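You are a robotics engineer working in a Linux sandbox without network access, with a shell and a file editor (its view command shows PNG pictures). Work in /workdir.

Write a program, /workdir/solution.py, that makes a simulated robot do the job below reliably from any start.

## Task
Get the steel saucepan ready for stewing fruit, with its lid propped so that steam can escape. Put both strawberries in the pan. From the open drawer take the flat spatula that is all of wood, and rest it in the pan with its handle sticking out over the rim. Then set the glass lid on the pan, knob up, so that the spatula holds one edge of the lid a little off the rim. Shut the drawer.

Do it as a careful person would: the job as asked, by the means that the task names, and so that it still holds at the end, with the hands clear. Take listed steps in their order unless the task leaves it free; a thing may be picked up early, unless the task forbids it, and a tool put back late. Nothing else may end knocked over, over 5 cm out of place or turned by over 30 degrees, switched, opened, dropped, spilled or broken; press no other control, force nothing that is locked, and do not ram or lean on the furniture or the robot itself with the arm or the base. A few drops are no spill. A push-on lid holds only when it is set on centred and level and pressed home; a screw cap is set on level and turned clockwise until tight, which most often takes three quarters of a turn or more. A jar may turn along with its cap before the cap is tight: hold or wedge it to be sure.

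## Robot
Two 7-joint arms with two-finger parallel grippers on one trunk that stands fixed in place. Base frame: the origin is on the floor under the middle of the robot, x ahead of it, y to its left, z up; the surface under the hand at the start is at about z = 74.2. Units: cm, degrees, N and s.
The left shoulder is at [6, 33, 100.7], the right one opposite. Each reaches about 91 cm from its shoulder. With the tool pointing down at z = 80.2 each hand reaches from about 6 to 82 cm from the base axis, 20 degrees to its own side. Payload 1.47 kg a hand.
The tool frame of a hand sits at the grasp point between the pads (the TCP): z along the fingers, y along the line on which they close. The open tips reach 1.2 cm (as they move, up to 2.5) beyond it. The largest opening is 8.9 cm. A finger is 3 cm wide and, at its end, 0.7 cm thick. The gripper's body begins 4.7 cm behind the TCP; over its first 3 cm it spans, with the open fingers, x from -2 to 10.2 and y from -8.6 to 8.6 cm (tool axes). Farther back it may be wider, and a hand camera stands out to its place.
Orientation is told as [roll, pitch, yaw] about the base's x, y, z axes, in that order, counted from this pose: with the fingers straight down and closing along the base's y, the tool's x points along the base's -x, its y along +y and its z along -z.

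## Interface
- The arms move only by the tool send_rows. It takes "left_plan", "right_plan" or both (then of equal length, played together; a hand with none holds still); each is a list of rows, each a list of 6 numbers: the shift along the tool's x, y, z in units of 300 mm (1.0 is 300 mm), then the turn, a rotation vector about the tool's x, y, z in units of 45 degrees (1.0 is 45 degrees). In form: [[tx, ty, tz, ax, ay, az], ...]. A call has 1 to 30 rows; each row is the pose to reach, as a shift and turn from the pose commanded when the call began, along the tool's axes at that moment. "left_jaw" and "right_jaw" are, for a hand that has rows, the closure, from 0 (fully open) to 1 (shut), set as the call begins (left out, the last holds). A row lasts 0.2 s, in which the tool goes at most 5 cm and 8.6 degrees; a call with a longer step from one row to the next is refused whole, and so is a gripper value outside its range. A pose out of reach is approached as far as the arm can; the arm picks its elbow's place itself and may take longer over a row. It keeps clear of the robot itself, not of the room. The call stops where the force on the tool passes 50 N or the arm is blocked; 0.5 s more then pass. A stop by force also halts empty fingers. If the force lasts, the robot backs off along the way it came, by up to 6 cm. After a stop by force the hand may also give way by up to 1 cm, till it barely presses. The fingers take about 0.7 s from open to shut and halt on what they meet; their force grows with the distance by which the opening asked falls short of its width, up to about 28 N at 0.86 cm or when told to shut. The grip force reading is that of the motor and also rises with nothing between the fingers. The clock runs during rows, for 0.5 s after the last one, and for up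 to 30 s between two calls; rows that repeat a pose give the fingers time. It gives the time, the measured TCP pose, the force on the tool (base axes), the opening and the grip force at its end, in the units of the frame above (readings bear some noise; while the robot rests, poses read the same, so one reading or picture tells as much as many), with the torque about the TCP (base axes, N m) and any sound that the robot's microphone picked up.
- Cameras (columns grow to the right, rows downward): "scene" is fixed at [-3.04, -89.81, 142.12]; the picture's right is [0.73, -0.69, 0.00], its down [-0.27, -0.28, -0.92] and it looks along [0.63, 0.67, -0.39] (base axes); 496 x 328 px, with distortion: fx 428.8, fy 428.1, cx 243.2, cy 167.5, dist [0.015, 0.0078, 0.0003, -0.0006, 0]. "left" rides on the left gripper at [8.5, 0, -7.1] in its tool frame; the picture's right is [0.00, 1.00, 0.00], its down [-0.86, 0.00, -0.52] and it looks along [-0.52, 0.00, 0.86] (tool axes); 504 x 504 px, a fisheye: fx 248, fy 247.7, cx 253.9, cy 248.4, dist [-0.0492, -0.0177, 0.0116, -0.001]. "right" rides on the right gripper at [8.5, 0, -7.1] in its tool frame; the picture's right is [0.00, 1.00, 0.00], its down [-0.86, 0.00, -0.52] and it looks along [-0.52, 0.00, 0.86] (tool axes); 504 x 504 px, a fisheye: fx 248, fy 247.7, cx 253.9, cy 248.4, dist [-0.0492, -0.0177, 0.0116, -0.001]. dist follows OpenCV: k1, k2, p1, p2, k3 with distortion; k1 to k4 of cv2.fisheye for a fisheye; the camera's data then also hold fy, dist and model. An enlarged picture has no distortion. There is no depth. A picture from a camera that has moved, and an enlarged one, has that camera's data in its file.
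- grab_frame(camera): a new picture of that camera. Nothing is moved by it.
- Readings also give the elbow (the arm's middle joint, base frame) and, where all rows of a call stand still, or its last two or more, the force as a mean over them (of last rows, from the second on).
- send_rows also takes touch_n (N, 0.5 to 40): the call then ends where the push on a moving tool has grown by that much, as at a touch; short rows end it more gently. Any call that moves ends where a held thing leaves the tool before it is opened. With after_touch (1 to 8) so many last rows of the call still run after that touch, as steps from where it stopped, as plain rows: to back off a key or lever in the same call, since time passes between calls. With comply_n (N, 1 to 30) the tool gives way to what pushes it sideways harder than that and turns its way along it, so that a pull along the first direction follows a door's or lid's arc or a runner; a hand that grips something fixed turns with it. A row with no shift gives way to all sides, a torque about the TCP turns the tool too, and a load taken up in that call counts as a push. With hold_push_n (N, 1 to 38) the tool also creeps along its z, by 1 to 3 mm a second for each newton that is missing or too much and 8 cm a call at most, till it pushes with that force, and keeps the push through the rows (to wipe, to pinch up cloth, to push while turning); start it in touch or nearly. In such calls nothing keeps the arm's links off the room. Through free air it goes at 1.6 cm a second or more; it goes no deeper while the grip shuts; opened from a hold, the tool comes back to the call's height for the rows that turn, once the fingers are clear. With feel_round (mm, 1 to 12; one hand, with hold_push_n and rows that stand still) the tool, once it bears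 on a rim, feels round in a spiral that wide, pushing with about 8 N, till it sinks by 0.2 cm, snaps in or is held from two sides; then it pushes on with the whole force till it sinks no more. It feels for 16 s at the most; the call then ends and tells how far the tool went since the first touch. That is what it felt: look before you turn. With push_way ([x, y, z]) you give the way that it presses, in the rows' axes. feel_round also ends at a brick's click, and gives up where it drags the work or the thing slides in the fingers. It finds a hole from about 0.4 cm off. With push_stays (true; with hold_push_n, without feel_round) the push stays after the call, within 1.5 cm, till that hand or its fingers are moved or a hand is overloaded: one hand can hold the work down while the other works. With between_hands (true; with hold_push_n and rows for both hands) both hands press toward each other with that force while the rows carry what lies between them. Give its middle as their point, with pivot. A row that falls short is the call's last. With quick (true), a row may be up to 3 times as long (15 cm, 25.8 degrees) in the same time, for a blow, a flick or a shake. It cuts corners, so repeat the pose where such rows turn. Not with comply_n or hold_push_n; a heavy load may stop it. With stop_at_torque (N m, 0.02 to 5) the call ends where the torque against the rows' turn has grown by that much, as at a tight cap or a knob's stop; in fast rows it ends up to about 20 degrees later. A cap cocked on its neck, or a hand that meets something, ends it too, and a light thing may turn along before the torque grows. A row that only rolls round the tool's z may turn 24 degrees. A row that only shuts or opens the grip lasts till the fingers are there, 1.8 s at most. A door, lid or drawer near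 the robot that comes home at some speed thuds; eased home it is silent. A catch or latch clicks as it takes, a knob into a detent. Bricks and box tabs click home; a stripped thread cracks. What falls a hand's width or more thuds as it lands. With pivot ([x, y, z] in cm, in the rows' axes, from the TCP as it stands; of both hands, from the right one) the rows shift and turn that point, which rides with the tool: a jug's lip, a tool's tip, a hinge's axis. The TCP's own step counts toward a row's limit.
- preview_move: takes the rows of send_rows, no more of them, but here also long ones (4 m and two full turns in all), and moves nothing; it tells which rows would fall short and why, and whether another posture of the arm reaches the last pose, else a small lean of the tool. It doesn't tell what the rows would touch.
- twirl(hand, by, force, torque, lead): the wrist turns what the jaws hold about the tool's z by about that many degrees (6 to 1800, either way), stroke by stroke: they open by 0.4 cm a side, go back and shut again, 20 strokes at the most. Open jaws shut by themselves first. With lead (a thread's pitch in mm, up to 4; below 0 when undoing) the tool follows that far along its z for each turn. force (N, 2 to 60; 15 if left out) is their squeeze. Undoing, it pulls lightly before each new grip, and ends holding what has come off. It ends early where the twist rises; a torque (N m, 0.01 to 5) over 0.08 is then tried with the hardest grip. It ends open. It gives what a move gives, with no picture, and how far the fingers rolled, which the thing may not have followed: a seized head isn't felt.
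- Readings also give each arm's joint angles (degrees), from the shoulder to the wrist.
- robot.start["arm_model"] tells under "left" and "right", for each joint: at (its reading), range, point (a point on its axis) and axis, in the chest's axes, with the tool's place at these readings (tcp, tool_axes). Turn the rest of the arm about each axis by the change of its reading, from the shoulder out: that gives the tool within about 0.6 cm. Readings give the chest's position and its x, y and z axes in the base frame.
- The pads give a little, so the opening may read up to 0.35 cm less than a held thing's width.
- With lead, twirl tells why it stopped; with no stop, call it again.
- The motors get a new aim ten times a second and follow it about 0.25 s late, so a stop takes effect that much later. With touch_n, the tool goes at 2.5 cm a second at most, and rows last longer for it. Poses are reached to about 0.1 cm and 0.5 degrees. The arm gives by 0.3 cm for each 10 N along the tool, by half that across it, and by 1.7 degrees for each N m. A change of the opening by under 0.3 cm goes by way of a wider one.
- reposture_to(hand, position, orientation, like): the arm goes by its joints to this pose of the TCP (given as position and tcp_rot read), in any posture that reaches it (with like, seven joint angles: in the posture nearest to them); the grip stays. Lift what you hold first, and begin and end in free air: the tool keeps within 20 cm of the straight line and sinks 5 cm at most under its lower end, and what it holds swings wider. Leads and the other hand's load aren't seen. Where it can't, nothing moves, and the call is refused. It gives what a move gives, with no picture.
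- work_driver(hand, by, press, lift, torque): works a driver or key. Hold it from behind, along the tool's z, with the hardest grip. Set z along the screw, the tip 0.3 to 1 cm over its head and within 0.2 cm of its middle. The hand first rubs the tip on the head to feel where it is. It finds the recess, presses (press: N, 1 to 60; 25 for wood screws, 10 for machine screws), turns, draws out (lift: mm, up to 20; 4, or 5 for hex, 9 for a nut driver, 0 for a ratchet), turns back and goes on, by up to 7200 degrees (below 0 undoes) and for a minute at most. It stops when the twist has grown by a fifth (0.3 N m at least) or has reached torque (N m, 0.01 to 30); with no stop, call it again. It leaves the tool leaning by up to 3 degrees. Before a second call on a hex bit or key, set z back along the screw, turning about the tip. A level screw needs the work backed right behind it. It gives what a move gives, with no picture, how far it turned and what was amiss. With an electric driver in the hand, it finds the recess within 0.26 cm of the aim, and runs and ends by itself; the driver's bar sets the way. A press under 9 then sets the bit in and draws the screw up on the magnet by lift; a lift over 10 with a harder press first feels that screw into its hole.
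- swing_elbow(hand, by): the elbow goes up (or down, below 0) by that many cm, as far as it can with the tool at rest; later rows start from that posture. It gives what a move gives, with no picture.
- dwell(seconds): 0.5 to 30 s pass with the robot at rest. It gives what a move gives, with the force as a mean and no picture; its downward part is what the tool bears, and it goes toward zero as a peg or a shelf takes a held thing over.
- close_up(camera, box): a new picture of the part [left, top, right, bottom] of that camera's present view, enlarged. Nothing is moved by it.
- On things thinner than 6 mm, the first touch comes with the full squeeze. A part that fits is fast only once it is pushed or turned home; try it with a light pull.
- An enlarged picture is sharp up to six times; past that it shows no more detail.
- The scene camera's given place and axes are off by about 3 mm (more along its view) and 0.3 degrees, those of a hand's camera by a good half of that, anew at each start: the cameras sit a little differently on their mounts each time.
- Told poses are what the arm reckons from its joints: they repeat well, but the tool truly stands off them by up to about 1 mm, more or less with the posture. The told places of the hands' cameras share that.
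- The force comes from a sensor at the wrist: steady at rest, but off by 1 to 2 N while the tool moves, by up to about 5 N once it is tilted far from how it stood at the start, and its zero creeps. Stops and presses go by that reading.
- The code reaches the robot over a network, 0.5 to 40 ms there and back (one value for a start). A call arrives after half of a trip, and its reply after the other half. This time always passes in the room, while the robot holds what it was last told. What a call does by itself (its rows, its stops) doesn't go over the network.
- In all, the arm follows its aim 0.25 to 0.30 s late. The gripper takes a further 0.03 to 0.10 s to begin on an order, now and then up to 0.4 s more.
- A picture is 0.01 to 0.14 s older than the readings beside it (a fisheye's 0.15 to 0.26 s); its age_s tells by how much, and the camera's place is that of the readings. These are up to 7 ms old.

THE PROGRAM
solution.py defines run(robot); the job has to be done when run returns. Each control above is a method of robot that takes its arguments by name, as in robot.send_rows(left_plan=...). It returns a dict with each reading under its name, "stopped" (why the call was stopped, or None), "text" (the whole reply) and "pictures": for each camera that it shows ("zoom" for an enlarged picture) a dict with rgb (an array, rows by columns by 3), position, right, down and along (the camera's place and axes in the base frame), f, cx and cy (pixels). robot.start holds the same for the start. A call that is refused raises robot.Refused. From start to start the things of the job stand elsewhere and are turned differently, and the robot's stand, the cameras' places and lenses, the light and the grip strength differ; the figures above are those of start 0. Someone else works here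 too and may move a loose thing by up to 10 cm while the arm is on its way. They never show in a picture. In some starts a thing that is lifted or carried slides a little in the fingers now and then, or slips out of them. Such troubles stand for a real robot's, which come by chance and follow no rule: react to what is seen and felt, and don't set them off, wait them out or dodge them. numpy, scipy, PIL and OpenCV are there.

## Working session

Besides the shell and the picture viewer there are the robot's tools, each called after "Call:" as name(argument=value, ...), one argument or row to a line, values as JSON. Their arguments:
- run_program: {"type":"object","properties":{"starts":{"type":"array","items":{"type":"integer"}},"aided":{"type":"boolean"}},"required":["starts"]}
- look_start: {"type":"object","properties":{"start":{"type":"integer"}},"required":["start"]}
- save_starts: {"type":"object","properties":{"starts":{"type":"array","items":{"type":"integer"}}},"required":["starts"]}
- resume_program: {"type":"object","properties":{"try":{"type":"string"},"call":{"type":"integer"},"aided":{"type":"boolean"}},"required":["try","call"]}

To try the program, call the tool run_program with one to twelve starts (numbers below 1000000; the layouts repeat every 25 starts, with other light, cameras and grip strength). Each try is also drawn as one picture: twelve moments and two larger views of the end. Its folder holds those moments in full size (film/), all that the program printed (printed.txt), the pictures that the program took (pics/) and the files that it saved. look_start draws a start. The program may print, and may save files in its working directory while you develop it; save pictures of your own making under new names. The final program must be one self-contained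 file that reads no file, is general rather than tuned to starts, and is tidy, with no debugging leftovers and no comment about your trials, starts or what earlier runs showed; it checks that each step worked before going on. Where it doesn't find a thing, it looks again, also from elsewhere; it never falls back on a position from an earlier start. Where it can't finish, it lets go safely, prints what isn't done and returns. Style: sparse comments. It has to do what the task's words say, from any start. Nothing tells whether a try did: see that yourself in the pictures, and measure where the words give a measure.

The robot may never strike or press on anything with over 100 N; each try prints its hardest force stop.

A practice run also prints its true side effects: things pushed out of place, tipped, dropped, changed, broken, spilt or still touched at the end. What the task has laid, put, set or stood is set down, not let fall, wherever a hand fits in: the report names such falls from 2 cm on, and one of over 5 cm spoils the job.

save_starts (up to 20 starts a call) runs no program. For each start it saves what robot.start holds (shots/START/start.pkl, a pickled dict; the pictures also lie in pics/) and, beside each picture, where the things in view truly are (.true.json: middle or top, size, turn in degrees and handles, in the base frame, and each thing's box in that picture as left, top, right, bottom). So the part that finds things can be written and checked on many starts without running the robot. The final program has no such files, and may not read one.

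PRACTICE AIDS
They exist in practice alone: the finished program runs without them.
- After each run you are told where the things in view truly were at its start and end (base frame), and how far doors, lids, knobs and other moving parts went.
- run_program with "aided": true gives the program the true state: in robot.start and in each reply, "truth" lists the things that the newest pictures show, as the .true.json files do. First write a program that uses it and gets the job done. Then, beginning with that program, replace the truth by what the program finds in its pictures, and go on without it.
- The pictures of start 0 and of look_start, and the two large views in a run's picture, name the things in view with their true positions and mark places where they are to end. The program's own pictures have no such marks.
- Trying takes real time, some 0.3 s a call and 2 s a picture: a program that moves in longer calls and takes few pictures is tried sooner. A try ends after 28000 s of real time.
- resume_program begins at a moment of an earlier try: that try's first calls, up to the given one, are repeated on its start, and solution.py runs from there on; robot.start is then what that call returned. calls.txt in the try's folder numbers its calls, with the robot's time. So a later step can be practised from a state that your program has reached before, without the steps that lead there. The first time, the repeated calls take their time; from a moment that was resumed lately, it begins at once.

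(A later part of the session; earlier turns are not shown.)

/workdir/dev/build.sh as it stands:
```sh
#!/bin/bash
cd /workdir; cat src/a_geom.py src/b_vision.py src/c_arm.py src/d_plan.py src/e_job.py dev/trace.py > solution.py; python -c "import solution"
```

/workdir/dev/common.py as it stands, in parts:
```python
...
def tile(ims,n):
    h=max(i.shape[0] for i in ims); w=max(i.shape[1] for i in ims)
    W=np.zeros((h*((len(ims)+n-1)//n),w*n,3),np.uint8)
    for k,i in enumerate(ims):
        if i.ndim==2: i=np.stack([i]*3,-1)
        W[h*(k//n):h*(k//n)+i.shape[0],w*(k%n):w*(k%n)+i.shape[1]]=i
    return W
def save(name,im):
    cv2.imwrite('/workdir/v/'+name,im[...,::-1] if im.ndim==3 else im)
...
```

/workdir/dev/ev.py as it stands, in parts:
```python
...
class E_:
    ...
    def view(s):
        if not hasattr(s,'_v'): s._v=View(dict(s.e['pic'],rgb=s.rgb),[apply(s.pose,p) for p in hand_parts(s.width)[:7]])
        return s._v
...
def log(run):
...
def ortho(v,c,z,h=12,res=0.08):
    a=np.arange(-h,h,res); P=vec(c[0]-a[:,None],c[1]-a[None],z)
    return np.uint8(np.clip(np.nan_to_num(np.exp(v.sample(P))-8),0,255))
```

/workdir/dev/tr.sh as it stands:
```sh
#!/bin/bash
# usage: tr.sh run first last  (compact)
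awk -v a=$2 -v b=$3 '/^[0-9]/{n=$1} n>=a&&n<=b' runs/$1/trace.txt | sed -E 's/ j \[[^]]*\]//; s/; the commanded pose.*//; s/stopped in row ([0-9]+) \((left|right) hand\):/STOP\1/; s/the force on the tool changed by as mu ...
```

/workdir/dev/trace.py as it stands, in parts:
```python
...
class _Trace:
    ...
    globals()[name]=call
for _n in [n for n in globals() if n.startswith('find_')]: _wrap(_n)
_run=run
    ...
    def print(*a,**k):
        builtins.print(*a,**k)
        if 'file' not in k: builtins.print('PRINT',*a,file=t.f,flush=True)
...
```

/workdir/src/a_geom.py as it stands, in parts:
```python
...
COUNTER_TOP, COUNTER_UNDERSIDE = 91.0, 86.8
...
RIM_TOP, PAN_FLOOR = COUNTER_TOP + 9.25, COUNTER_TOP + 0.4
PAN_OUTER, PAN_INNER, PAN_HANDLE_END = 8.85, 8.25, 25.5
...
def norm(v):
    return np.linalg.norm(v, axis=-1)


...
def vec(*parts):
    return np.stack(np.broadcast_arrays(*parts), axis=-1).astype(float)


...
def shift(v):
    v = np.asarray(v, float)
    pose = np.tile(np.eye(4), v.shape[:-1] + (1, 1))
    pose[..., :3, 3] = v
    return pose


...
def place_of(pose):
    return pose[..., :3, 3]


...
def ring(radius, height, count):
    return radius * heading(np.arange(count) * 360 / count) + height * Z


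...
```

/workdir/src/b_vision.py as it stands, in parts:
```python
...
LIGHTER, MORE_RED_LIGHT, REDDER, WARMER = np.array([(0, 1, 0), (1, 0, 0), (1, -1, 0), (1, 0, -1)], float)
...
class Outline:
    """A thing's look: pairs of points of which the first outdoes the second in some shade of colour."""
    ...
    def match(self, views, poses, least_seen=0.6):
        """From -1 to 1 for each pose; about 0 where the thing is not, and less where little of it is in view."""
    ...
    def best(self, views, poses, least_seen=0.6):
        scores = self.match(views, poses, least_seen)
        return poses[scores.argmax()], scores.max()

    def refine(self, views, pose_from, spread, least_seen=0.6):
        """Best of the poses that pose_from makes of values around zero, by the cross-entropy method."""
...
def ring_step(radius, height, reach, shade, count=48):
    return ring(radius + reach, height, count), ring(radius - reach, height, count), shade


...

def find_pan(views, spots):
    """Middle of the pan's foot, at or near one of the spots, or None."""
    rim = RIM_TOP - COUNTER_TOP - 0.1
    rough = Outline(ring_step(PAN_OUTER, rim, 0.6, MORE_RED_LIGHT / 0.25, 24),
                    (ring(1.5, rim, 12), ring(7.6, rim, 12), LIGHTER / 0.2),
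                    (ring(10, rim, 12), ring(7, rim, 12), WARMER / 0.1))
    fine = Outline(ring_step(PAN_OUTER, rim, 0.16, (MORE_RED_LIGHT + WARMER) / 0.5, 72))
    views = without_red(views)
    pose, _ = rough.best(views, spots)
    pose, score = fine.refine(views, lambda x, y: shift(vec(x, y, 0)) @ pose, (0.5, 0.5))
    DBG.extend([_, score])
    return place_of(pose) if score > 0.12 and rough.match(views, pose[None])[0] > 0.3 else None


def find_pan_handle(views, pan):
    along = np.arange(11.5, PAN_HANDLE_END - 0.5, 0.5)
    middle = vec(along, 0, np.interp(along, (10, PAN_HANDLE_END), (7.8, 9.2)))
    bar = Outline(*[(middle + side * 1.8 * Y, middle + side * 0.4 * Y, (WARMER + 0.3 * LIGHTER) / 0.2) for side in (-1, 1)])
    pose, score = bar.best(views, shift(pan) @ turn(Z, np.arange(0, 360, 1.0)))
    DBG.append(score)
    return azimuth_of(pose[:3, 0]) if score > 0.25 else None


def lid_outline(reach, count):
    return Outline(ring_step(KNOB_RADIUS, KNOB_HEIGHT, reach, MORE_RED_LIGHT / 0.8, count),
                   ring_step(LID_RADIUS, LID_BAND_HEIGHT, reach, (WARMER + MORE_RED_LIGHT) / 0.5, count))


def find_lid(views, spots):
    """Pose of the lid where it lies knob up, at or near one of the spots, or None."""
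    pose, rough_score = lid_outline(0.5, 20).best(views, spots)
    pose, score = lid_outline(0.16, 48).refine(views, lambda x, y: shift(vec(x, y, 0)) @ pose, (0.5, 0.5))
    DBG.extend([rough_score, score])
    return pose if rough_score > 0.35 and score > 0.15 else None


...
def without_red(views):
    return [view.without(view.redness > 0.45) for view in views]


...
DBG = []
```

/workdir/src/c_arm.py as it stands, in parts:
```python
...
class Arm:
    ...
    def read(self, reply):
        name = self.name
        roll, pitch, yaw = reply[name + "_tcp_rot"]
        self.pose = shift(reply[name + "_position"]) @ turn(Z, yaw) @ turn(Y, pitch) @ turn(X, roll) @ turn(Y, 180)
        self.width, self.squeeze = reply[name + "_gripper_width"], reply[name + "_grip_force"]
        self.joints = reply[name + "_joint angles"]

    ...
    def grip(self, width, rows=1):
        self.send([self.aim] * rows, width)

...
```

```bash
cd /workdir; cat > dev/t3.py <<'E'
exec(open('/workdir/dev/ev.py').read())
ims=[]
for run in ('010_start9','010_start13','010_start16','010_start21'):
    L=log(run); S=[e for e in L if 'survey' in e.who]; r=S[-1].room
    for e in S: ims.append(ortho(e.view,r.pan,RIM_TOP,14,.14))
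    for e in S[:2]: ims.append(ortho(e.view,(91,-42),RIM_TOP,14,.14))
    print(run,r.pan,[e.view.place for e in S])
save('a.png',tile(ims,6))
E
python dev/t3.py
```

```text
010_start9 [81.42 -9.18 91.  ] [array([ 57.27, -16.08, 129.64]), array([ 59.22, -44.09, 129.7 ]), array([ 57.27,  16.07, 129.69]), array([ 59.27,  43.97, 129.74])]
010_start13 [ 83.02 -10.45  91.  ] [array([ 57.33, -16.03, 129.78]), array([ 59.31, -44.13, 129.75]), array([ 57.32,  15.93, 129.67]), array([ 59.24,  44.04, 129.71])]
010_start16 [81.81 -0.06 91.  ] [array([ 57.23, -16.08, 129.82]), array([ 59.17, -43.98, 129.64]), array([ 57.27,  15.93, 129.68]), array([ 59.23,  44.1 , 129.74])]
010_start21 [ 79.67 -13.72  91.  ] [array([ 57.17, -16.04, 129.76]), array([ 59.13, -44.09, 129.8 ]), array([ 57.28,  15.97, 129.7 ]), array([ 59.25,  43.86, 129.7 ])]
```

View /workdir/v/a.png

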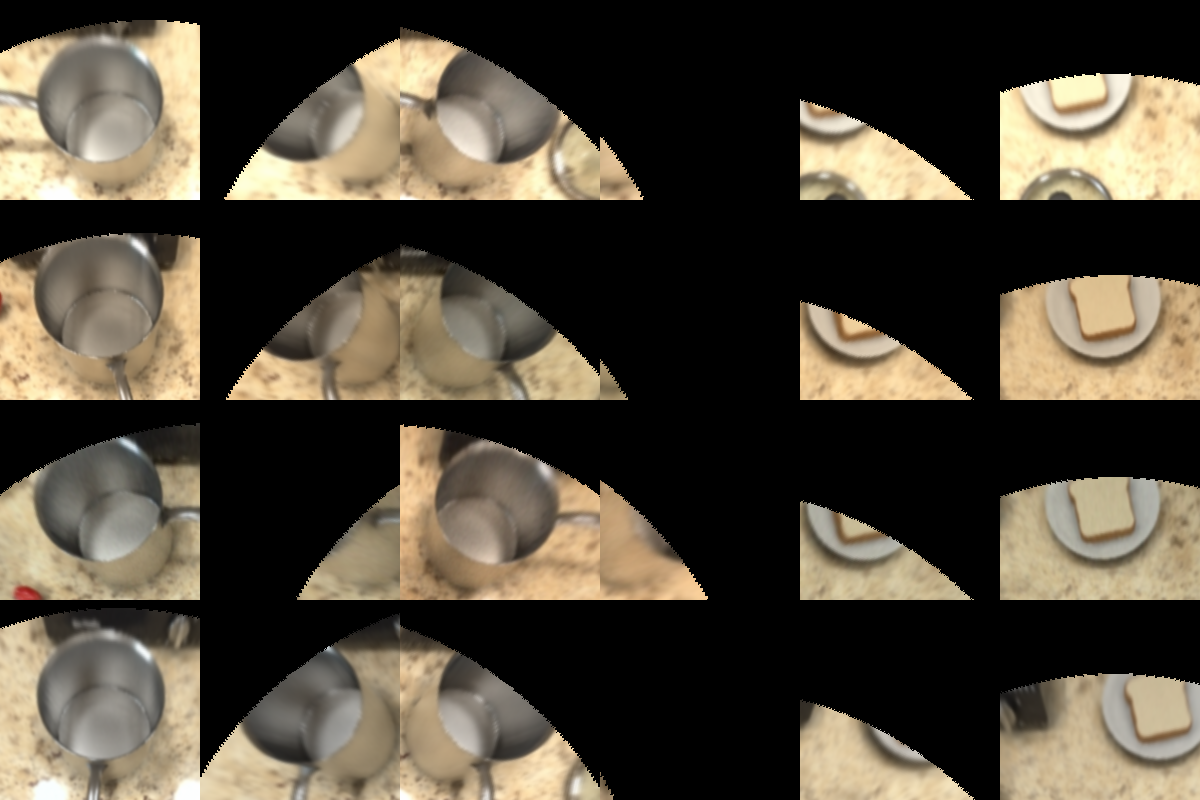

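```bash
cd /workdir; python - <<'E'
s=open('src/b_vision.py').read()
a=s.index('def find_pan(views'); b=s.index('def find_pan_handle')
s=s[:a]+'''def find_round_thing(views, spots, rough, fine):
    """Best upright pose at or near one of the spots, and how well the rough and the fine outline match there."""
    scores, found = rough.match(views, spots, min(1.5, 0.6 * len(views))), []
    for _ in range(3):
        spot, rough_score = spots[scores.argmax()], scores.max()
        if rough_score > -1:
            pose, score = fine.refine(views, lambda x, y: shift(vec(x, y, 0)) @ spot, (0.5, 0.5))
            found.append((pose, rough_score, score))
            scores[norm(place_of(spots - spot)) < 6] = -1
    DBG.extend(v for f in found for v in f[1:])
    return max(found, key=lambda match: match[1] + 2 * match[2])


def find_pan(views, spots):
    """Middle of the pan's foot, at or near one of the spots, or None."""
    rim = RIM_TOP - COUNTER_TOP - 0.1
    rough = Outline(ring_step(PAN_OUTER, rim, 0.6, MORE_RED_LIGHT / 0.25, 24),
                    (ring(1.5, rim, 12), ring(7.6, rim, 12), LIGHTER / 0.2),
                    *[(ring(10, rim, 12), ring(radius, rim, 12), WARMER / 0.1) for radius in (3, 7)])
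    fine = Outline(ring_step(PAN_OUTER, rim, 0.16, (MORE_RED_LIGHT + WARMER) / 0.5, 72))
    pose, rough_score, score = find_round_thing(without_red(views), spots, rough, fine)
    return place_of(pose) if rough_score > 0.3 and score > 0.12 else None


'''+s[b:]
s=s.replace('''    pose, rough_score = lid_outline(0.5, 20).best(views, spots)
    pose, score = lid_outline(0.16, 48).refine(views, lambda x, y: shift(vec(x, y, 0)) @ pose, (0.5, 0.5))
    DBG.extend([rough_score, score])
''','''    pose, rough_score, score = find_round_thing(views, spots, lid_outline(0.5, 20), lid_outline(0.16, 48))
''')
open('src/b_vision.py','w').write(s)
E
timeout 500 python dev/t1.py '0[01][06]_*' 2>&1 | grep -v '^   sp' | cut -c1-230; dev/build.sh
```

```text
006_start15 edge 0.00 (0.66) dr -0.3,-0.1 (0.53 0.47) pan 0.33,0.03 (0.50 0.31 0.25 0.08 0.21 0.03) 1 (0.54) lid -0.00,0.10 (0.44 0.27 0.12 0.05 0.11 0.06) [] [] [0.93/61 0.89/74] [0.13/84 0.36/7] 3.0-8.5 1s
006_start17 edge 0.10 (0.58) dr 0.1,-0.1 (0.31 0.32) pan 0.26,0.40 (0.51 0.29 0.27 0.10 0.25 0.06) 0 (0.52) lid 0.29,0.12 (0.40 0.28 0.11 0.07 0.09 0.04) [0.81/15] [0.34/19] [0.71/3 0.35/2] [0.36/1 0.62/10] 5.5-8.6 1s
010_start13 edge 0.30 (0.49) dr -0.1,-0.0 (0.39 0.46) pan 0.48,0.11 (0.44 0.25 0.20 0.14 0.19 0.00) -0 (0.56) lid 0.36,0.05 (0.40 0.29 0.10 0.05 0.10 0.05) [1.64/7] [] [0.43/0 0.49/75] [0.43/85 0.42/2] 3.9-7.9 1s
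010_start15 edge 0.00 (0.66) dr -0.4,-0.0 (0.53 0.48) pan 0.28,0.05 (0.51 0.33 0.25 0.08 0.21 0.02) 1 (0.56) lid 0.03,0.13 (0.44 0.27 0.12 0.09 0.10 0.04) [] [] [0.58/66 0.62/74] [0.16/82 0.37/8] 2.9-8.5 1s
010_start16 edge 0.10 (0.60) dr -0.1,-0.0 (0.33 0.46) pan 0.17,0.31 (0.38 0.22 0.20 0.13 0.20 0.01) 1 (0.55) lid 0.12,0.11 (0.44 0.29 0.13 0.07 0.12 0.06) [1.17/5] [] [0.19/4 0.48/1] [0.89/11 0.74/3] 6.2-8.6 1s
010_start21 edge 0.30 (0.52) dr 0.0,0.3 (0.50 0.41) pan 0.26,0.02 (0.45 0.28 0.20 0.19 0.19 0.02) 0 (0.54) lid 0.04,0.13 (0.39 0.27 0.14 0.09 0.13 0.07) [1.06/66] [] [0.49/15 0.60/53] [0.43/4 0.44/2] 5.4-8.1 1s
010_start4 edge 0.10 (0.64) dr -0.1,0.2 (0.29 0.47) pan 0.34,0.09 (0.52 0.30 0.23 0.08 0.21 0.12) 1 (0.55) lid 0.41,0.08 (0.41 0.29 0.10 0.04 0.10 0.05) [1.78/2] [] [1.35/1 0.75/31] [0.61/5 0.55/13] 6.7-9.2 1s
010_start9 edge 0.40 (0.66) dr -0.1,0.1 (0.48 0.49) pan 0.14,-0.00 (0.39 0.29 0.19 0.02 0.19 0.03) 0 (0.56) lid 0.21,0.06 (0.39 0.27 0.12 0.06 0.11 0.07) [0.33/29] [0.31/49] [0.15/76 0.25/5] [0.38/82 0.37/1] 3.8-9.2 1s
```

Call:
run_program(
  starts=[17,1,2],
  aided=true,
)

```text
start 17: the program ran to its end; ended at 452 s after 321 calls; force stops 0; side effects: none; picture: runs/021_start17/film.png
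truly, at the start (base frame, cm): strawberry middle [56.4, 12.3, 92.6], turned -171.0 degrees; saucepan middle [68.7, -10.7, 95.9], turned 23.0 degrees; strawberry middle [64.9, 43.0, 92.3], turned 34.0 degrees; wooden spatula middle [47.3, -24.1, 74.8], turned -10.0 degrees; centre top drawer middle [45.7, 4.3, 76.5], slid to 30.0 (shut 0.0, open 46.0); saucepan lid middle [70.5, -51.5, 93.9], turned 106.0 degrees
truly, at the end (base frame, cm): strawberry middle [62.8, -15.7, 92.6], turned 157.0 degrees; saucepan middle [68.7, -10.7, 95.9], turned 23.0 degrees; strawberry middle [59.2, -13.5, 92.8], turned -26.0 degrees; wooden spatula middle [47.6, -23.5, 74.8], turned -11.0 degrees; centre top drawer middle [45.7, 4.3, 76.5], slid to 29.97 (shut 0.0, open 46.0); saucepan lid middle [70.5, -51.5, 93.9], turned 106.0 degrees
truly, parts that move: centre top drawer slides from 0 (shut) to 460 (open) mm: 300 at the start, 299.7 to 300 on the way, 299.7 at the end; portable cooktop heat dial turns from 210 (shut) to 0 (open) degrees: 210 at the start, 210 to 210 on the way, 210 at the end; kitchen scale tare button slides from 0 (shut) to 2 (open) mm: -0 at the start, -0 to -0 on the way, -0 at the end; blender speed dial turns from 0 (shut) to 120 (open) degrees: 0 at the start, 0 to 0 on the way, 0 at the end
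rest_spatula: the spatula does not keep still in the hand
rest_spatula: the spatula does not keep still in the hand
rest_spatula: the spatula does not keep still in the hand
rest_spatula: the spatula is out of reach
rest_spatula: the spatula is out of reach
Not done: spatula resting in the pan; lid propped on the spatula; drawer shut

start 1: the program ran to its end; ended at 226 s after 149 calls; force stops 0; side effects: none; picture: runs/021_start1/film.png
truly, at the start (base frame, cm): strawberry middle [57.8, 30.7, 92.6], turned -46.0 degrees; saucepan middle [64.3, 3.2, 95.9], turned -15.0 degrees; strawberry middle [52.0, 62.9, 92.3], turned -1.0 degrees; wooden spatula middle [44.0, -22.0, 74.8], turned 0.0 degrees; centre top drawer middle [40.7, 4.3, 76.5], slid to 30.0 (shut 0.0, open 46.0); saucepan lid middle [62.8, -37.5, 93.9], turned 5.0 degrees
truly, at the end (base frame, cm): strawberry middle [54.1, 5.7, 92.6], turned -22.0 degrees; saucepan middle [64.3, 3.2, 95.9], turned -15.0 degrees; strawberry middle [58.2, 3.4, 92.8], turned -67.0 degrees; wooden spatula middle [52.2, 2.1, 99.0], turned 39.0 degrees; centre top drawer middle [70.7, 4.3, 76.5], slid to -0.0 (shut 0.0, open 46.0); saucepan lid middle [56.5, 5.6, 103.3], turned 47.0 degrees
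truly, parts that move: centre top drawer slides from 0 (shut) to 460 (open) mm: 300 at the start, -0 to 300 on the way, -0 at the end; kitchen scale tare button slides from 0 (shut) to 2 (open) mm: -0 at the start, -0 to -0 on the way, -0 at the end; blender speed dial turns from 0 (shut) to 120 (open) degrees: 0 at the start, 0 to 0 on the way, 0 at the end; portable cooktop heat dial turns from 210 (shut) to 0 (open) degrees: 210 at the start, 210 to 210 on the way, 210 at the end; left top drawer slides from 0 (shut) to 460 (open) mm: 0 at the start, 0 to 0 on the way, 0 at the end; middle drawer slides from 0 (shut) to 460 (open) mm: 0 at the start, 0 to 0 on the way, 0 at the end
Done.

start 2: the program ran to its end; ended at 241 s after 164 calls; force stops 0; side effects: none; picture: runs/021_start2/film.png
truly, at the start (base frame, cm): strawberry middle [52.5, 40.0, 92.6], turned -65.0 degrees; saucepan middle [61.4, 5.1, 95.9], turned -64.0 degrees; strawberry middle [70.5, 62.2, 92.3], turned -69.0 degrees; wooden spatula middle [44.0, -17.0, 74.8], turned 0.0 degrees; centre top drawer middle [40.7, 9.3, 76.5], slid to 30.0 (shut 0.0, open 46.0); saucepan lid middle [67.7, -34.0, 93.9], turned -1.0 degrees
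truly, at the end (base frame, cm): strawberry middle [58.0, 13.7, 92.6], turned 153.0 degrees; saucepan middle [61.4, 5.1, 95.9], turned -64.0 degrees; strawberry middle [64.0, 11.4, 92.6], turned -98.0 degrees; wooden spatula middle [53.0, 10.4, 99.0], turned 30.0 degrees; centre top drawer middle [70.7, 9.3, 76.5], slid to -0.0 (shut 0.0, open 46.0); saucepan lid middle [57.8, 13.0, 103.4], turned 42.0 degrees
truly, parts that move: centre top drawer slides from 0 (shut) to 460 (open) mm: 300 at the start, -0 to 300 on the way, -0 at the end; kitchen scale tare button slides from 0 (shut) to 2 (open) mm: -0 at the start, -0 to -0 on the way, -0 at the end; portable cooktop heat dial turns from 210 (shut) to 0 (open) degrees: 210 at the start, 210 to 210 on the way, 210 at the end; left top drawer slides from 0 (shut) to 460 (open) mm: 0 at the start, 0 to 0 on the way, 0 at the end; blender speed dial turns from 0 (shut) to 120 (open) degrees: 0 at the start, 0 to 0 on the way, 0 at the end; dial turns from 0 (shut) to 355 (open) degrees: 0 at the start, 0 to 0 on the way, 0 at the end; toaster browning dial turns from 0 (shut) to 250 (open) degrees: 100 at the start, 100 to 100 on the way, 100 at the end; toaster cancel button slides from 0 (shut) to 2 (open) mm: -0 at the start, -0 to -0 on the way, -0 at the end
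put_berries_in: the left hand lost what it held
Done.
```

View /workdir/runs/021_start1/film.png

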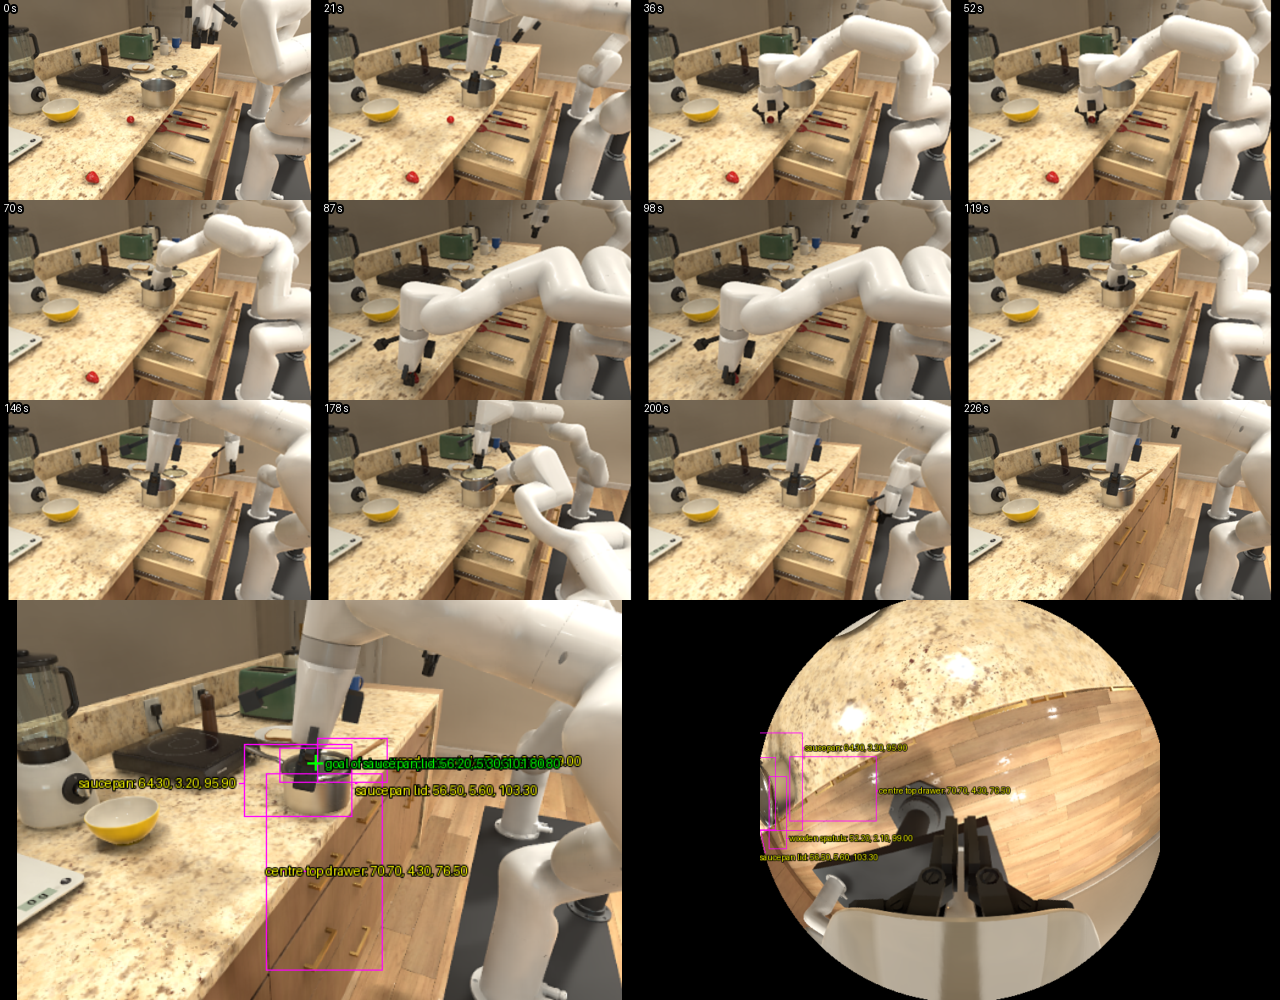

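```bash
cd /workdir; dev/tr.sh 021_start1 0 150 150 | grep -v 'mean_squeeze'
```

```text
1 survey/look grab_frame left
  TRUE strawberry3.4 [57.8,30.7,92.6] -46.0 0
  TRUE saucepan17.8 [64.3,3.2,95.9] -15.0 0
  TRUE strawberry3.2 [52.0,62.9,92.3] -1.0 21
  TRUE wooden spatula5.7 [44.0,-22.0,74.8] 0.0 0
  TRUE centre top drawer [40.7,4.3,76.5] None None
  TRUE saucepan lid18.0 [62.8,-37.5,93.9] 5.0 0
2 survey/look grab_frame right
3 t2 survey/move l [39.96,35.99,122.01] [-0.1,0.1,-0.1] F [0.0,-0.2,0.1] w 8.89 0.2
4 t4 survey/move r [39.99,-35.96,121.98] [0.1,0.0,0.1] F [-0.2,0.2,0.1] w 8.89 0.0
5 t8 survey/face_forward/move l [40.0,35.98,121.98] [0.1,-0.1,158.2] F [-0.2,0.1,0.1] w 0.53 0.0
6 t13 survey/face_forward/move r [40.0,-36.0,122.01] [0.1,0.1,-162.4] F [0.3,-0.1,0.3] w 0.53 0.0
7 t15 survey/sweep/move l [42.98,14.01,121.0] [-0.1,31.8,180.0] F [0.2,0.4,-1.0] w 0.53 0.0
8 survey/sweep/look grab_frame left
9 t18 survey/sweep/move l [56.01,42.07,120.96] [0.3,30.1,-180.0] F [0.4,-0.1,-0.7] w 0.56 0.0
10 survey/sweep/look grab_frame left
11 t19 survey/sweep/move l [39.99,46.02,117.96] [-0.1,9.9,-159.8] F [0.4,-0.3,-0.7] w 0.53 0.0
12 t21 survey/sweep/move r [42.99,-13.94,121.02] [-0.1,32.1,179.9] F [0.4,0.5,0.7] w 0.53 0.1
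13 survey/sweep/look grab_frame right
14 t24 survey/sweep/move r [56.04,-42.0,121.02] [0.0,30.0,-179.9] F [0.2,0.5,0.7] w 0.53 0.0
15 survey/sweep/look grab_frame right
16 t25 survey/sweep/move r [39.95,-45.96,117.97] [-0.2,10.2,159.9] F [-0.1,0.3,-0.3] w 0.53 0.0
  SEE counter_edge 48.2 | 0.56
  SEE drawer (20.0 -35.1) | 0.46 0.47
  SEE round_thing ([62.8,-37.5,91.0] az0 el0 tilt0 0.4 0.3) | 0.41 0.26 0.10 0.05 0.10 0.05
  SEE lid [62.8,-37.5,91.0] az0 el0 tilt0 | 0.41 0.26 0.10 0.05 0.10 0.05
  SEE round_thing ([56.3,5.0,91.0] az0 el0 tilt0 0.5 0.3) | 0.55 0.32 0.27 0.05 0.23 0.06
  SEE pan [56.3,5.0,91.0] | 0.55 0.32 0.27 0.05 0.23 0.06
  SEE pan_handle -15.0 | 0.46
  SEE berries (([58.3,30.4,92.6] -50.7) ([52.4,62.2,92.6] -154.7)) | 8.58 6.37
  SEE berries (([58.1,30.1,92.6] 132.6) ([52.3,62.5,92.6] 14.7)) | 9.17 5.82
  SEE berries (([57.9,30.2,92.6] -59.4)) | 6.68
  SEE berries () |
  SEE all_berries ([58.1,30.1,92.6] [52.3,62.5,92.6]) |
  SEE flat_spatula [43.9,-22.2,74.8] az-180 el0 tilt0 | 0.59
18 t30 es_in/move_berry/take_berry/look_down_on/look_at/travel/move l [45.27,30.74,113.56] [0.0,29.9,176.8] F [0.3,0.1,-1.0] w 0.53 0.1
19 t_berries_in/move_berry/take_berry/look_down_on/look_at/look grab_frame left
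  SEE berries (([58.5,30.0,92.6] 129.8) ([52.8,62.3,92.6] -158.3)) | 9.33 7.12
21 t32 put_berries_in/move_berry/take_berry/travel/move l [57.88,30.85,100.87] [-0.1,10.1,124.1] F [-0.1,0.0,0.0] w 5.6 0.0
22 put_berries_in/move_berry/take_berry/look grab_frame left
  SEE berries (([57.8,30.3,92.6] -51.5)) | 9.04
23 t36 put_berries_in/move_berry/take_berry/feel l [57.73,30.34,94.02] [-0.2,10.1,124.2] F [-0.1,-0.2,0.0] w 5.6 0.0
24 put_berries_in/move_berry/take_berry/look grab_frame left
  SEE berries (([57.7,30.2,92.6] 10.6)) | 6.22
25 t38 put_berries_in/move_berry/take_berry/pinch/grip l [57.71,30.33,93.98] [-0.2,10.1,124.2] F [0.0,-0.1,0.0] w 4.3 0.0
26 t39 put_berries_in/move_berry/take_berry/pinch/grip l [57.71,30.33,93.98] [-0.2,10.1,124.2] F [0.0,0.1,0.1] w 4.2 0.1
27 t40 put_berries_in/move_berry/take_berry/pinch/grip l [57.72,30.33,93.98] [-0.2,10.1,124.2] F [-0.1,-0.1,0.0] w 4.13 0.0
28 t42 put_berries_in/move_berry/take_berry/pinch/grip l [57.72,30.34,93.98] [-0.2,10.1,124.2] F [0.0,0.1,0.0] w 4.03 0.0
29 t43 put_berries_in/move_berry/take_berry/pinch/grip l [57.72,30.34,93.98] [-0.2,10.1,124.2] F [0.1,0.0,0.0] w 3.95 0.1
30 t44 put_berries_in/move_berry/take_berry/pinch/grip l [57.71,30.33,93.98] [-0.2,10.1,124.2] F [0.0,-0.1,-0.1] w 3.85 0.0
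31 t46 put_berries_in/move_berry/take_berry/pinch/grip l [57.72,30.34,93.98] [-0.2,10.1,124.2] F [0.0,-0.2,-0.1] w 3.74 0.1
  TRUE strawberry3.4 [57.6,30.6,92.6] -46.0 0
32 t47 put_berries_in/move_berry/take_berry/pinch/grip l [57.71,30.33,93.98] [-0.2,10.1,124.2] F [0.0,-0.1,0.0] w 3.67 0.1
33 t48 put_berries_in/move_berry/take_berry/pinch/grip l [57.72,30.34,93.98] [-0.2,10.1,124.2] F [0.0,-0.2,0.1] w 3.57 0.0
34 t50 put_berries_in/move_berry/take_berry/pinch/grip l [57.72,30.33,93.98] [-0.2,10.1,124.2] F [0.1,-0.2,0.0] w 3.46 0.1
35 t51 put_berries_in/move_berry/take_berry/pinch/grip l [57.72,30.34,93.98] [-0.2,10.1,124.2] F [0.1,0.1,0.1] w 3.36 0.1
36 t52 put_berries_in/move_berry/take_berry/pinch/grip l [57.71,30.33,93.99] [-0.2,10.1,124.2] F [0.1,-0.3,0.1] w 3.33 0.5
39 t56 put_berries_in/move_berry/take_berry/pinch/grip l [57.71,30.34,94.0] [-0.2,10.1,124.2] F [0.2,-0.1,0.3] w 3.18 3.7
42 t59 put_berries_in/move_berry/take_berry/back_off/move l [57.35,30.78,97.97] [-0.1,10.0,124.2] F [0.1,-0.4,-0.2] w 3.18 3.9
  TRUE strawberry3.4 [57.1,30.9,96.6] -47.0 0
44 t63 put_berries_in/move_berry/travel/move l [54.84,5.71,105.37] [0.3,10.1,150.7] F [0.2,-0.1,-0.2] w 3.18 4.2
  TRUE strawberry3.4 [54.6,5.7,104.0] -21.0 1
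45 put_berries_in/move_berry/look grab_frame left
  SEE round_thing ([56.2,5.1,91.0] az0 el0 tilt0 0.6 0.4) | 0.60 0.44
  SEE pan [56.2,5.1,91.0] | 0.60 0.44
46 t68 put_berries_in/move_berry/feel l [55.27,5.51,95.86] [0.3,10.1,150.8] F [-0.2,-0.2,0.1] w 3.18 3.7
  TRUE strawberry3.4 [55.0,5.5,94.5] -21.0 1
47 t70 put_berries_in/move_berry/feel l [55.33,5.43,94.47] [0.3,10.1,150.7] F [-0.1,-0.2,0.5] w 3.18 3.9 STOP7 touch
  TRUE strawberry3.4 [55.1,5.4,93.1] -21.0 1
48 t71 put_berries_in/move_berry/let_go/grip l [55.33,5.43,94.47] [0.3,10.1,150.7] F [0.0,-0.1,0.0] w 4.03 0.0
  TRUE strawberry3.4 [54.1,5.7,92.6] -22.0 36
49 t73 put_berries_in/move_berry/move l [54.91,5.71,105.38] [0.1,10.0,151.3] F [0.3,-0.4,0.1] w 4.03 0.0
51 t76 put_berries_in/move_berry/look_down_on/look_at/travel/move l [44.95,11.22,113.65] [-0.2,30.0,151.3] F [0.1,-0.3,-0.5] w 4.03 0.1
52 put_berries_in/move_berry/look_down_on/look_at/look grab_frame left
  SEE berries (([54.4,5.3,92.6] 150.5) ([52.3,61.7,92.6] -166.0)) | 8.60 5.06
54 t79 es_in/move_berry/take_berry/look_down_on/look_at/travel/move l [41.31,55.52,113.75] [0.0,30.2,-147.2] F [0.4,-0.2,-1.0] w 4.03 0.1
55 t_berries_in/move_berry/take_berry/look_down_on/look_at/look grab_frame left
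  SEE berries (([52.5,63.0,92.6] 6.8)) | 8.41
57 t81 put_berries_in/move_berry/take_berry/travel/move l [51.25,62.59,101.09] [0.0,9.8,-162.0] F [-0.2,-0.5,0.0] w 5.63 0.1
58 put_berries_in/move_berry/take_berry/look grab_frame left
  SEE berries (([52.6,62.7,92.6] -7.9)) | 6.76
59 t86 put_berries_in/move_berry/take_berry/feel l [52.26,62.66,94.28] [-0.1,9.9,-162.1] F [0.2,-0.2,-0.3] w 5.63 0.1
60 put_berries_in/move_berry/take_berry/look grab_frame left
  SEE berries (([52.8,62.7,92.6] -5.2)) | 5.01
61 t87 put_berries_in/move_berry/take_berry/pinch/grip l [52.24,62.69,94.28] [-0.1,9.9,-162.0] F [0.1,-0.2,-0.3] w 4.3 0.0
62 t88 put_berries_in/move_berry/take_berry/pinch/grip l [52.24,62.69,94.27] [-0.1,9.9,-162.0] F [0.0,-0.3,-0.4] w 4.2 0.0
63 t90 put_berries_in/move_berry/take_berry/pinch/grip l [52.24,62.69,94.27] [-0.1,9.9,-162.0] F [0.4,-0.4,-0.3] w 4.09 0.1
64 t91 put_berries_in/move_berry/take_berry/pinch/grip l [52.24,62.69,94.27] [-0.1,9.9,-162.0] F [0.2,-0.3,-0.3] w 3.99 0.0
65 t92 put_berries_in/move_berry/take_berry/pinch/grip l [52.24,62.69,94.27] [-0.1,9.9,-162.0] F [0.2,-0.3,-0.4] w 3.85 0.1
66 t94 put_berries_in/move_berry/take_berry/pinch/grip l [52.24,62.69,94.27] [-0.1,9.9,-162.0] F [0.1,-0.3,-0.4] w 3.74 0.0
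67 t95 put_berries_in/move_berry/take_berry/pinch/grip l [52.24,62.69,94.27] [-0.1,9.9,-162.0] F [0.4,-0.3,-0.3] w 3.6 0.0
68 t96 put_berries_in/move_berry/take_berry/pinch/grip l [52.24,62.69,94.27] [-0.1,9.9,-162.0] F [0.1,-0.3,-0.3] w 3.53 0.0
69 t98 put_berries_in/move_berry/take_berry/pinch/grip l [52.24,62.69,94.27] [-0.1,9.9,-162.0] F [0.2,-0.4,-0.3] w 3.39 0.0
70 t99 put_berries_in/move_berry/take_berry/pinch/grip l [52.24,62.69,94.28] [-0.1,9.9,-162.0] F [0.1,-0.2,-0.1] w 3.36 0.8
73 t102 put_berries_in/move_berry/take_berry/pinch/grip l [52.24,62.69,94.29] [-0.1,9.9,-162.0] F [-0.1,-0.1,0.0] w 3.25 3.4
76 t106 put_berries_in/move_berry/take_berry/back_off/move l [51.74,62.45,98.3] [-0.2,10.2,-162.0] F [0.2,-0.2,-0.6] w 3.25 3.4
  TRUE strawberry3.2 [51.5,62.7,96.3] -1.0 21
78 t112 put_berries_in/move_berry/travel/move l [57.84,3.55,105.36] [-0.2,9.9,136.4] F [-0.3,-0.3,0.0] w 3.15 4.0
  TRUE strawberry3.2 [58.0,3.9,103.3] -65.0 31
79 put_berries_in/move_berry/look grab_frame left
  SEE round_thing ([56.0,5.2,91.0] az0 el0 tilt0 0.4 0.5) | 0.41 0.45
  SEE pan [56.0,5.2,91.0] | 0.41 0.45
80 t117 put_berries_in/move_berry/feel l [58.15,3.17,95.87] [-0.2,10.0,135.9] F [-0.2,-0.7,-0.2] w 3.15 3.4
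  TRUE strawberry3.2 [58.3,3.5,93.8] -66.0 32
81 t119 put_berries_in/move_berry/feel l [58.21,3.13,94.63] [-0.2,10.0,136.0] F [-0.1,-0.3,0.0] w 3.15 2.6 STOP7 touch
  TRUE strawberry3.2 [58.4,3.5,92.8] -64.0 28
82 t120 put_berries_in/move_berry/let_go/grip l [58.21,3.13,94.64] [-0.2,10.0,136.0] F [0.0,-0.4,0.2] w 4.03 0.1
  TRUE strawberry3.2 [58.2,3.4,92.8] -67.0 21
83 t122 put_berries_in/move_berry/move l [57.85,3.44,105.45] [-0.2,10.0,136.0] F [-0.2,-0.3,0.0] w 4.03 0.0
85 t124 put_berries_in/move_berry/look_down_on/look_at/travel/move l [44.85,11.38,113.75] [-0.1,30.1,150.9] F [0.2,-0.1,-0.4] w 4.03 0.1
86 put_berries_in/move_berry/look_down_on/look_at/look grab_frame left
  SEE berries (([58.4,2.9,92.6] 120.4) ([54.2,5.5,92.6] -26.4)) | 8.83 8.78
88 t126 rest_spatula/park/travel/move l [39.92,45.94,118.17] [0.0,10.0,-160.1] F [0.2,-0.3,-0.2] w 4.03 0.1
90 t129 ula/take_spatula/locate_spatula/look_for_spatula/travel/move r [34.25,-22.13,101.97] [0.0,7.8,179.9] F [0.0,-0.6,-0.2] w 2.59 0.1
91 st_spatula/take_spatula/locate_spatula/look_for_spatula/look grab_frame right
  SEE flat_spatula [44.1,-22.0,74.8] az180 el0 tilt0 | 0.67
93 t132 rest_spatula/take_spatula/travel/move r [34.5,-21.82,83.92] [0.1,10.0,179.6] F [0.0,-0.2,-0.2] w 2.59 0.0
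94 rest_spatula/take_spatula/look grab_frame right
  SEE flat_spatula [43.6,-22.0,74.8] az-180 el0 tilt0 | 0.68 0.68
95 t136 rest_spatula/take_spatula/feel r [34.72,-21.82,78.17] [0.0,10.0,-180.0] F [0.3,-0.4,-0.1] w 2.59 0.0
96 t138 rest_spatula/take_spatula/feel r [34.91,-21.79,76.92] [0.0,10.0,-180.0] F [-0.1,-0.3,1.0] w 2.59 0.1 STOP7 touch
97 t138 rest_spatula/take_spatula/move r [34.78,-21.85,76.99] [0.0,10.0,180.0] F [0.3,-0.3,-0.3] w 2.59 0.0
98 rest_spatula/take_spatula/look grab_frame right
  SEE flat_spatula [44.0,-22.0,74.8] az180 el0 tilt0 | 0.67 0.67
99 t141 rest_spatula/take_spatula/grip r [34.8,-21.84,77.01] [0.0,10.0,180.0] F [0.2,-0.4,0.2] w 1.23 28.1
  TRUE wooden spatula5.7 [44.1,-21.9,74.8] 0.0 4
100 t146 rest_spatula/take_spatula/lift_spatula/move r [24.22,-21.9,104.6] [0.0,-10.0,-180.0] F [0.0,-0.6,-1.3] w 1.23 27.9
  TRUE wooden spatula5.7 [32.1,-21.9,99.3] 0.0 20
102 t149 rest_spatula/watch_pan/look_at/travel/move l [36.35,28.91,114.34] [14.6,60.1,146.5] F [-0.3,0.8,-0.2] w 4.03 0.0
103 rest_spatula/watch_pan/look_at/look grab_frame left
105 t152 rest_spatula/travel/move r [42.63,-5.84,108.26] [0.0,2.9,-140.0] F [0.1,-0.3,-0.5] w 1.23 27.9
  TRUE wooden spatula5.7 [49.4,-0.2,104.9] 40.0 8
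106 rest_spatula/look grab_frame right
107 rest_spatula/look grab_frame left
  SEE grip [23.5,-0.2,2.2] az180 el10 tilt10 | 0.54 0.60
  SEE round_thing ([56.0,5.2,91.0] az0 el0 tilt0 0.4 0.4) | 0.39 0.40
  SEE pan [56.0,5.2,91.0] | 0.39 0.40
108 t154 rest_spatula/move r [44.42,-4.29,108.03] [-0.1,-11.2,-140.1] F [0.1,-0.2,-0.8] w 1.23 27.7
  TRUE wooden spatula5.7 [50.4,0.7,102.6] 40.0 22
109 t158 rest_spatula/feel r [46.52,-2.58,105.94] [0.2,-21.2,-140.2] F [0.0,-0.6,-0.9] w 1.23 28.0 STOP16 touch
  TRUE wooden spatula5.7 [51.8,1.7,99.4] 39.0 31
110 t159 rest_spatula/let_go/grip r [46.5,-2.6,105.97] [0.2,-21.2,-140.2] F [0.0,-0.6,-0.5] w 3.04 0.0
  TRUE wooden spatula5.7 [52.2,2.1,99.0] 39.0 31
111 t161 rest_spatula/back_off/move r [47.84,-1.5,110.63] [0.1,-21.1,-140.2] F [0.4,-0.5,-0.7] w 3.04 0.1
113 t163 rest_spatula/spatula_rests/look_down_on/look_at/travel/move r [48.46,-3.32,114.46] [-15.2,22.5,-163.6] F [-0.3,-0.3,-0.3] w 3.04 0.0
114 rest_spatula/spatula_rests/look_down_on/look_at/look grab_frame right
116 t164 rest_spatula/spatula_rests/watch_pan/look_at/travel/move l [36.35,28.91,114.34] [14.8,60.1,146.8] F [-0.1,0.7,-0.1] w 4.03 0.0
117 rest_spatula/spatula_rests/watch_pan/look_at/look grab_frame left
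  SEE round_thing ([56.2,5.3,91.0] az0 el0 tilt0 0.4 0.4) | 0.41 0.39
  SEE pan [56.2,5.3,91.0] | 0.41 0.39
  SEE resting_spatula [52.1,1.8,99.1] az-141 el30 tilt30 | 0.58
119 t167 prop_lid/take_lid/travel/move r [61.34,-37.37,103.87] [-0.3,14.7,175.8] F [0.0,-0.1,0.2] w 6.51 0.1
120 prop_lid/take_lid/look grab_frame right
  SEE round_thing ([62.8,-37.5,91.0] az0 el0 tilt0 0.5 0.4) | 0.49 0.45
  SEE lid [62.8,-37.5,91.0] az0 el0 tilt0 | 0.49 0.45
121 t171 prop_lid/take_lid/feel r [62.49,-37.44,96.96] [-0.2,14.7,175.8] F [0.1,-0.3,0.1] w 6.51 0.1
122 prop_lid/take_lid/look grab_frame right
  SEE round_thing ([62.7,-37.5,91.0] az0 el0 tilt0 0.5 0.4) | 0.49 0.42
  SEE lid [62.7,-37.5,91.0] az0 el0 tilt0 | 0.49 0.42
123 t172 prop_lid/take_lid/grip r [62.49,-37.43,97.0] [-0.2,14.8,175.4] F [0.0,-0.4,0.0] w 4.03 28.2
124 t173 prop_lid/take_lid/back_off/move r [62.53,-37.47,99.94] [-0.2,14.7,175.4] F [0.2,-0.1,-3.5] w 4.03 27.7
  TRUE saucepan lid18.0 [62.8,-37.5,96.8] 5.0 0
126 t178 prop_lid/travel/move r [56.31,5.46,111.49] [0.4,8.0,-142.6] F [0.2,-0.2,-3.4] w 4.03 27.8
  TRUE saucepan lid18.0 [56.3,5.4,108.4] 47.0 7
127 prop_lid/look grab_frame right
128 prop_lid/look grab_frame left
  SEE grip [-0.2,0.0,6.0] az-4 el15 tilt15 | 0.29 0.33
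129 t183 prop_lid/feel r [56.38,5.53,106.48] [0.4,8.0,-142.6] F [0.1,-0.3,-1.9] w 4.03 27.7 STOP19 touch
  TRUE saucepan lid18.0 [56.4,5.5,103.4] 47.0 6
130 t184 prop_lid/let_go/grip r [56.38,5.53,106.47] [0.4,8.0,-142.6] F [0.1,-0.3,-0.4] w 6.05 0.2
131 t186 prop_lid/back_off/move r [55.82,5.1,112.37] [0.4,8.0,-142.6] F [-0.2,-0.3,-0.9] w 6.05 0.0
133 t188 prop_lid/lid_is_propped/look_down_on/look_at/travel/move r [48.66,-3.3,114.46] [-15.3,22.5,-163.4] F [0.1,-0.2,-0.5] w 6.05 0.1
134 prop_lid/lid_is_propped/look_down_on/look_at/look grab_frame right
136 t189 prop_lid/lid_is_propped/watch_pan/look_at/travel/move l [36.51,29.02,114.35] [14.8,60.1,146.8] F [-0.5,0.4,-0.2] w 4.03 0.1
137 prop_lid/lid_is_propped/watch_pan/look_at/look grab_frame left
  SEE raised_lid [56.2,5.2,100.6] az-0 el-4 tilt6 | 0.35
139 t192 shut_drawer/park/travel/move l [39.96,46.02,118.16] [0.2,10.1,-159.8] F [-0.4,-0.2,-0.4] w 4.03 0.1
141 t196 shut_drawer/travel/move r [14.66,-3.67,92.64] [-0.1,11.9,-143.6] F [0.2,-0.3,-0.2] w 0.53 0.0
142 t200 shut_drawer/feel r [15.03,-3.35,85.55] [-0.2,12.0,-143.7] F [0.3,-0.4,-0.2] w 0.53 0.2
143 t207 shut_drawer/feel r [28.51,-3.29,85.07] [0.1,34.2,-167.6] F [-1.9,1.0,-0.6] w 0.49 0.1
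  TRUE centre top drawer [52.3,4.3,76.5] None None
144 t214 shut_drawer/feel r [42.15,-3.08,84.46] [-0.1,55.1,179.9] F [-2.2,-0.8,1.5] w 0.0 0.0
  TRUE centre top drawer [66.0,4.3,76.5] None None
145 t216 shut_drawer/feel r [45.36,-3.0,84.49] [-0.1,55.0,180.0] F [0.3,0.3,1.0] w 0.38 0.0
  TRUE centre top drawer [69.8,4.3,76.5] None None
146 t218 shut_drawer/feel r [46.8,-3.01,84.42] [-0.1,55.1,180.0] F [-0.9,0.3,0.8] w 0.38 0.4 heard: click STOP9 touch
  TRUE centre top drawer [70.7,4.3,76.5] None None
147 t220 shut_drawer/back_off/move r [40.31,-3.09,89.05] [-0.1,55.0,180.0] F [0.3,0.0,0.7] w 0.38 0.1
149 t226 park/travel/move r [40.12,-46.1,117.99] [-0.1,9.9,159.9] F [0.2,-0.2,0.2] w 0.38 0.1
PRINT Done.
cpu 12.686511083
```

```bash
cd /workdir; sed -i "s/if n.startswith('find_')\]/if n.startswith('find_') and n!='find_round_thing']/" dev/trace.py; cat > dev/tr.sh <<'E'
#!/bin/bash
# usage: tr.sh run first last  (compact)
awk -v a=$2 -v b=$3 '/^[0-9]/{n=$1} n>=a&&n<=b' runs/$1/trace.txt | grep -v 'mean_squeeze\|round_thing\|grab_frame' | grep -v 'pinch/grip.* 0\.[012] j' | sed -E 's/ j \[[^]]*\]//; s/; the commanded pose.*//; s/stopped in row ([0-9]+) \((left|right) hand\):/STOP\1/; s/the force on the tool changed by as much as was asked/touch/; s/the held thing left the tool/left-tool/; s/, /,/g; s/^ +/  /; s#/travel/move#/T#; s#/look_at##; s#(t[0-9]+) [^ ]*/([^ /]*/[^ /]*) #\1 \2 #; s/(\.[0-9])[0-9],/\1,/g; s/(\.[0-9])[0-9]\]/\1]/g; s/\] \[(-?[0-9]+)\.[0-9],(-?[0-9]+)\.[0-9],(-?[0-9]+)\.[0-9]\] F/] \1,\2,\3 F/; s/F \[-?[01]\.[0-9],-?[01]\.[0-9],-?[01]\.[0-9]\] //; s/strawberry/sb/; s/wooden spatula5.7/spat/; s/saucepan lid18.0/lid/' | cut -c1-${4:-190}
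E
grep -n PRINT runs/021_start2/trace.txt; awk '/^[0-9]/{n=$1} /PRINT/{print n,$0}' runs/021_start2/trace.txt runs/021_start17/trace.txt
```

```text
118:PRINT put_berries_in: the left hand lost what it held
226:PRINT Done.
82 PRINT put_berries_in: the left hand lost what it held
164 PRINT Done.
139 PRINT rest_spatula: the spatula does not keep still in the hand
211 PRINT rest_spatula: the spatula does not keep still in the hand
283 PRINT rest_spatula: the spatula does not keep still in the hand
315 PRINT rest_spatula: the spatula is out of reach
318 PRINT rest_spatula: the spatula is out of reach
321 PRINT Not done: spatula resting in the pan; lid propped on the spatula; drawer shut
```

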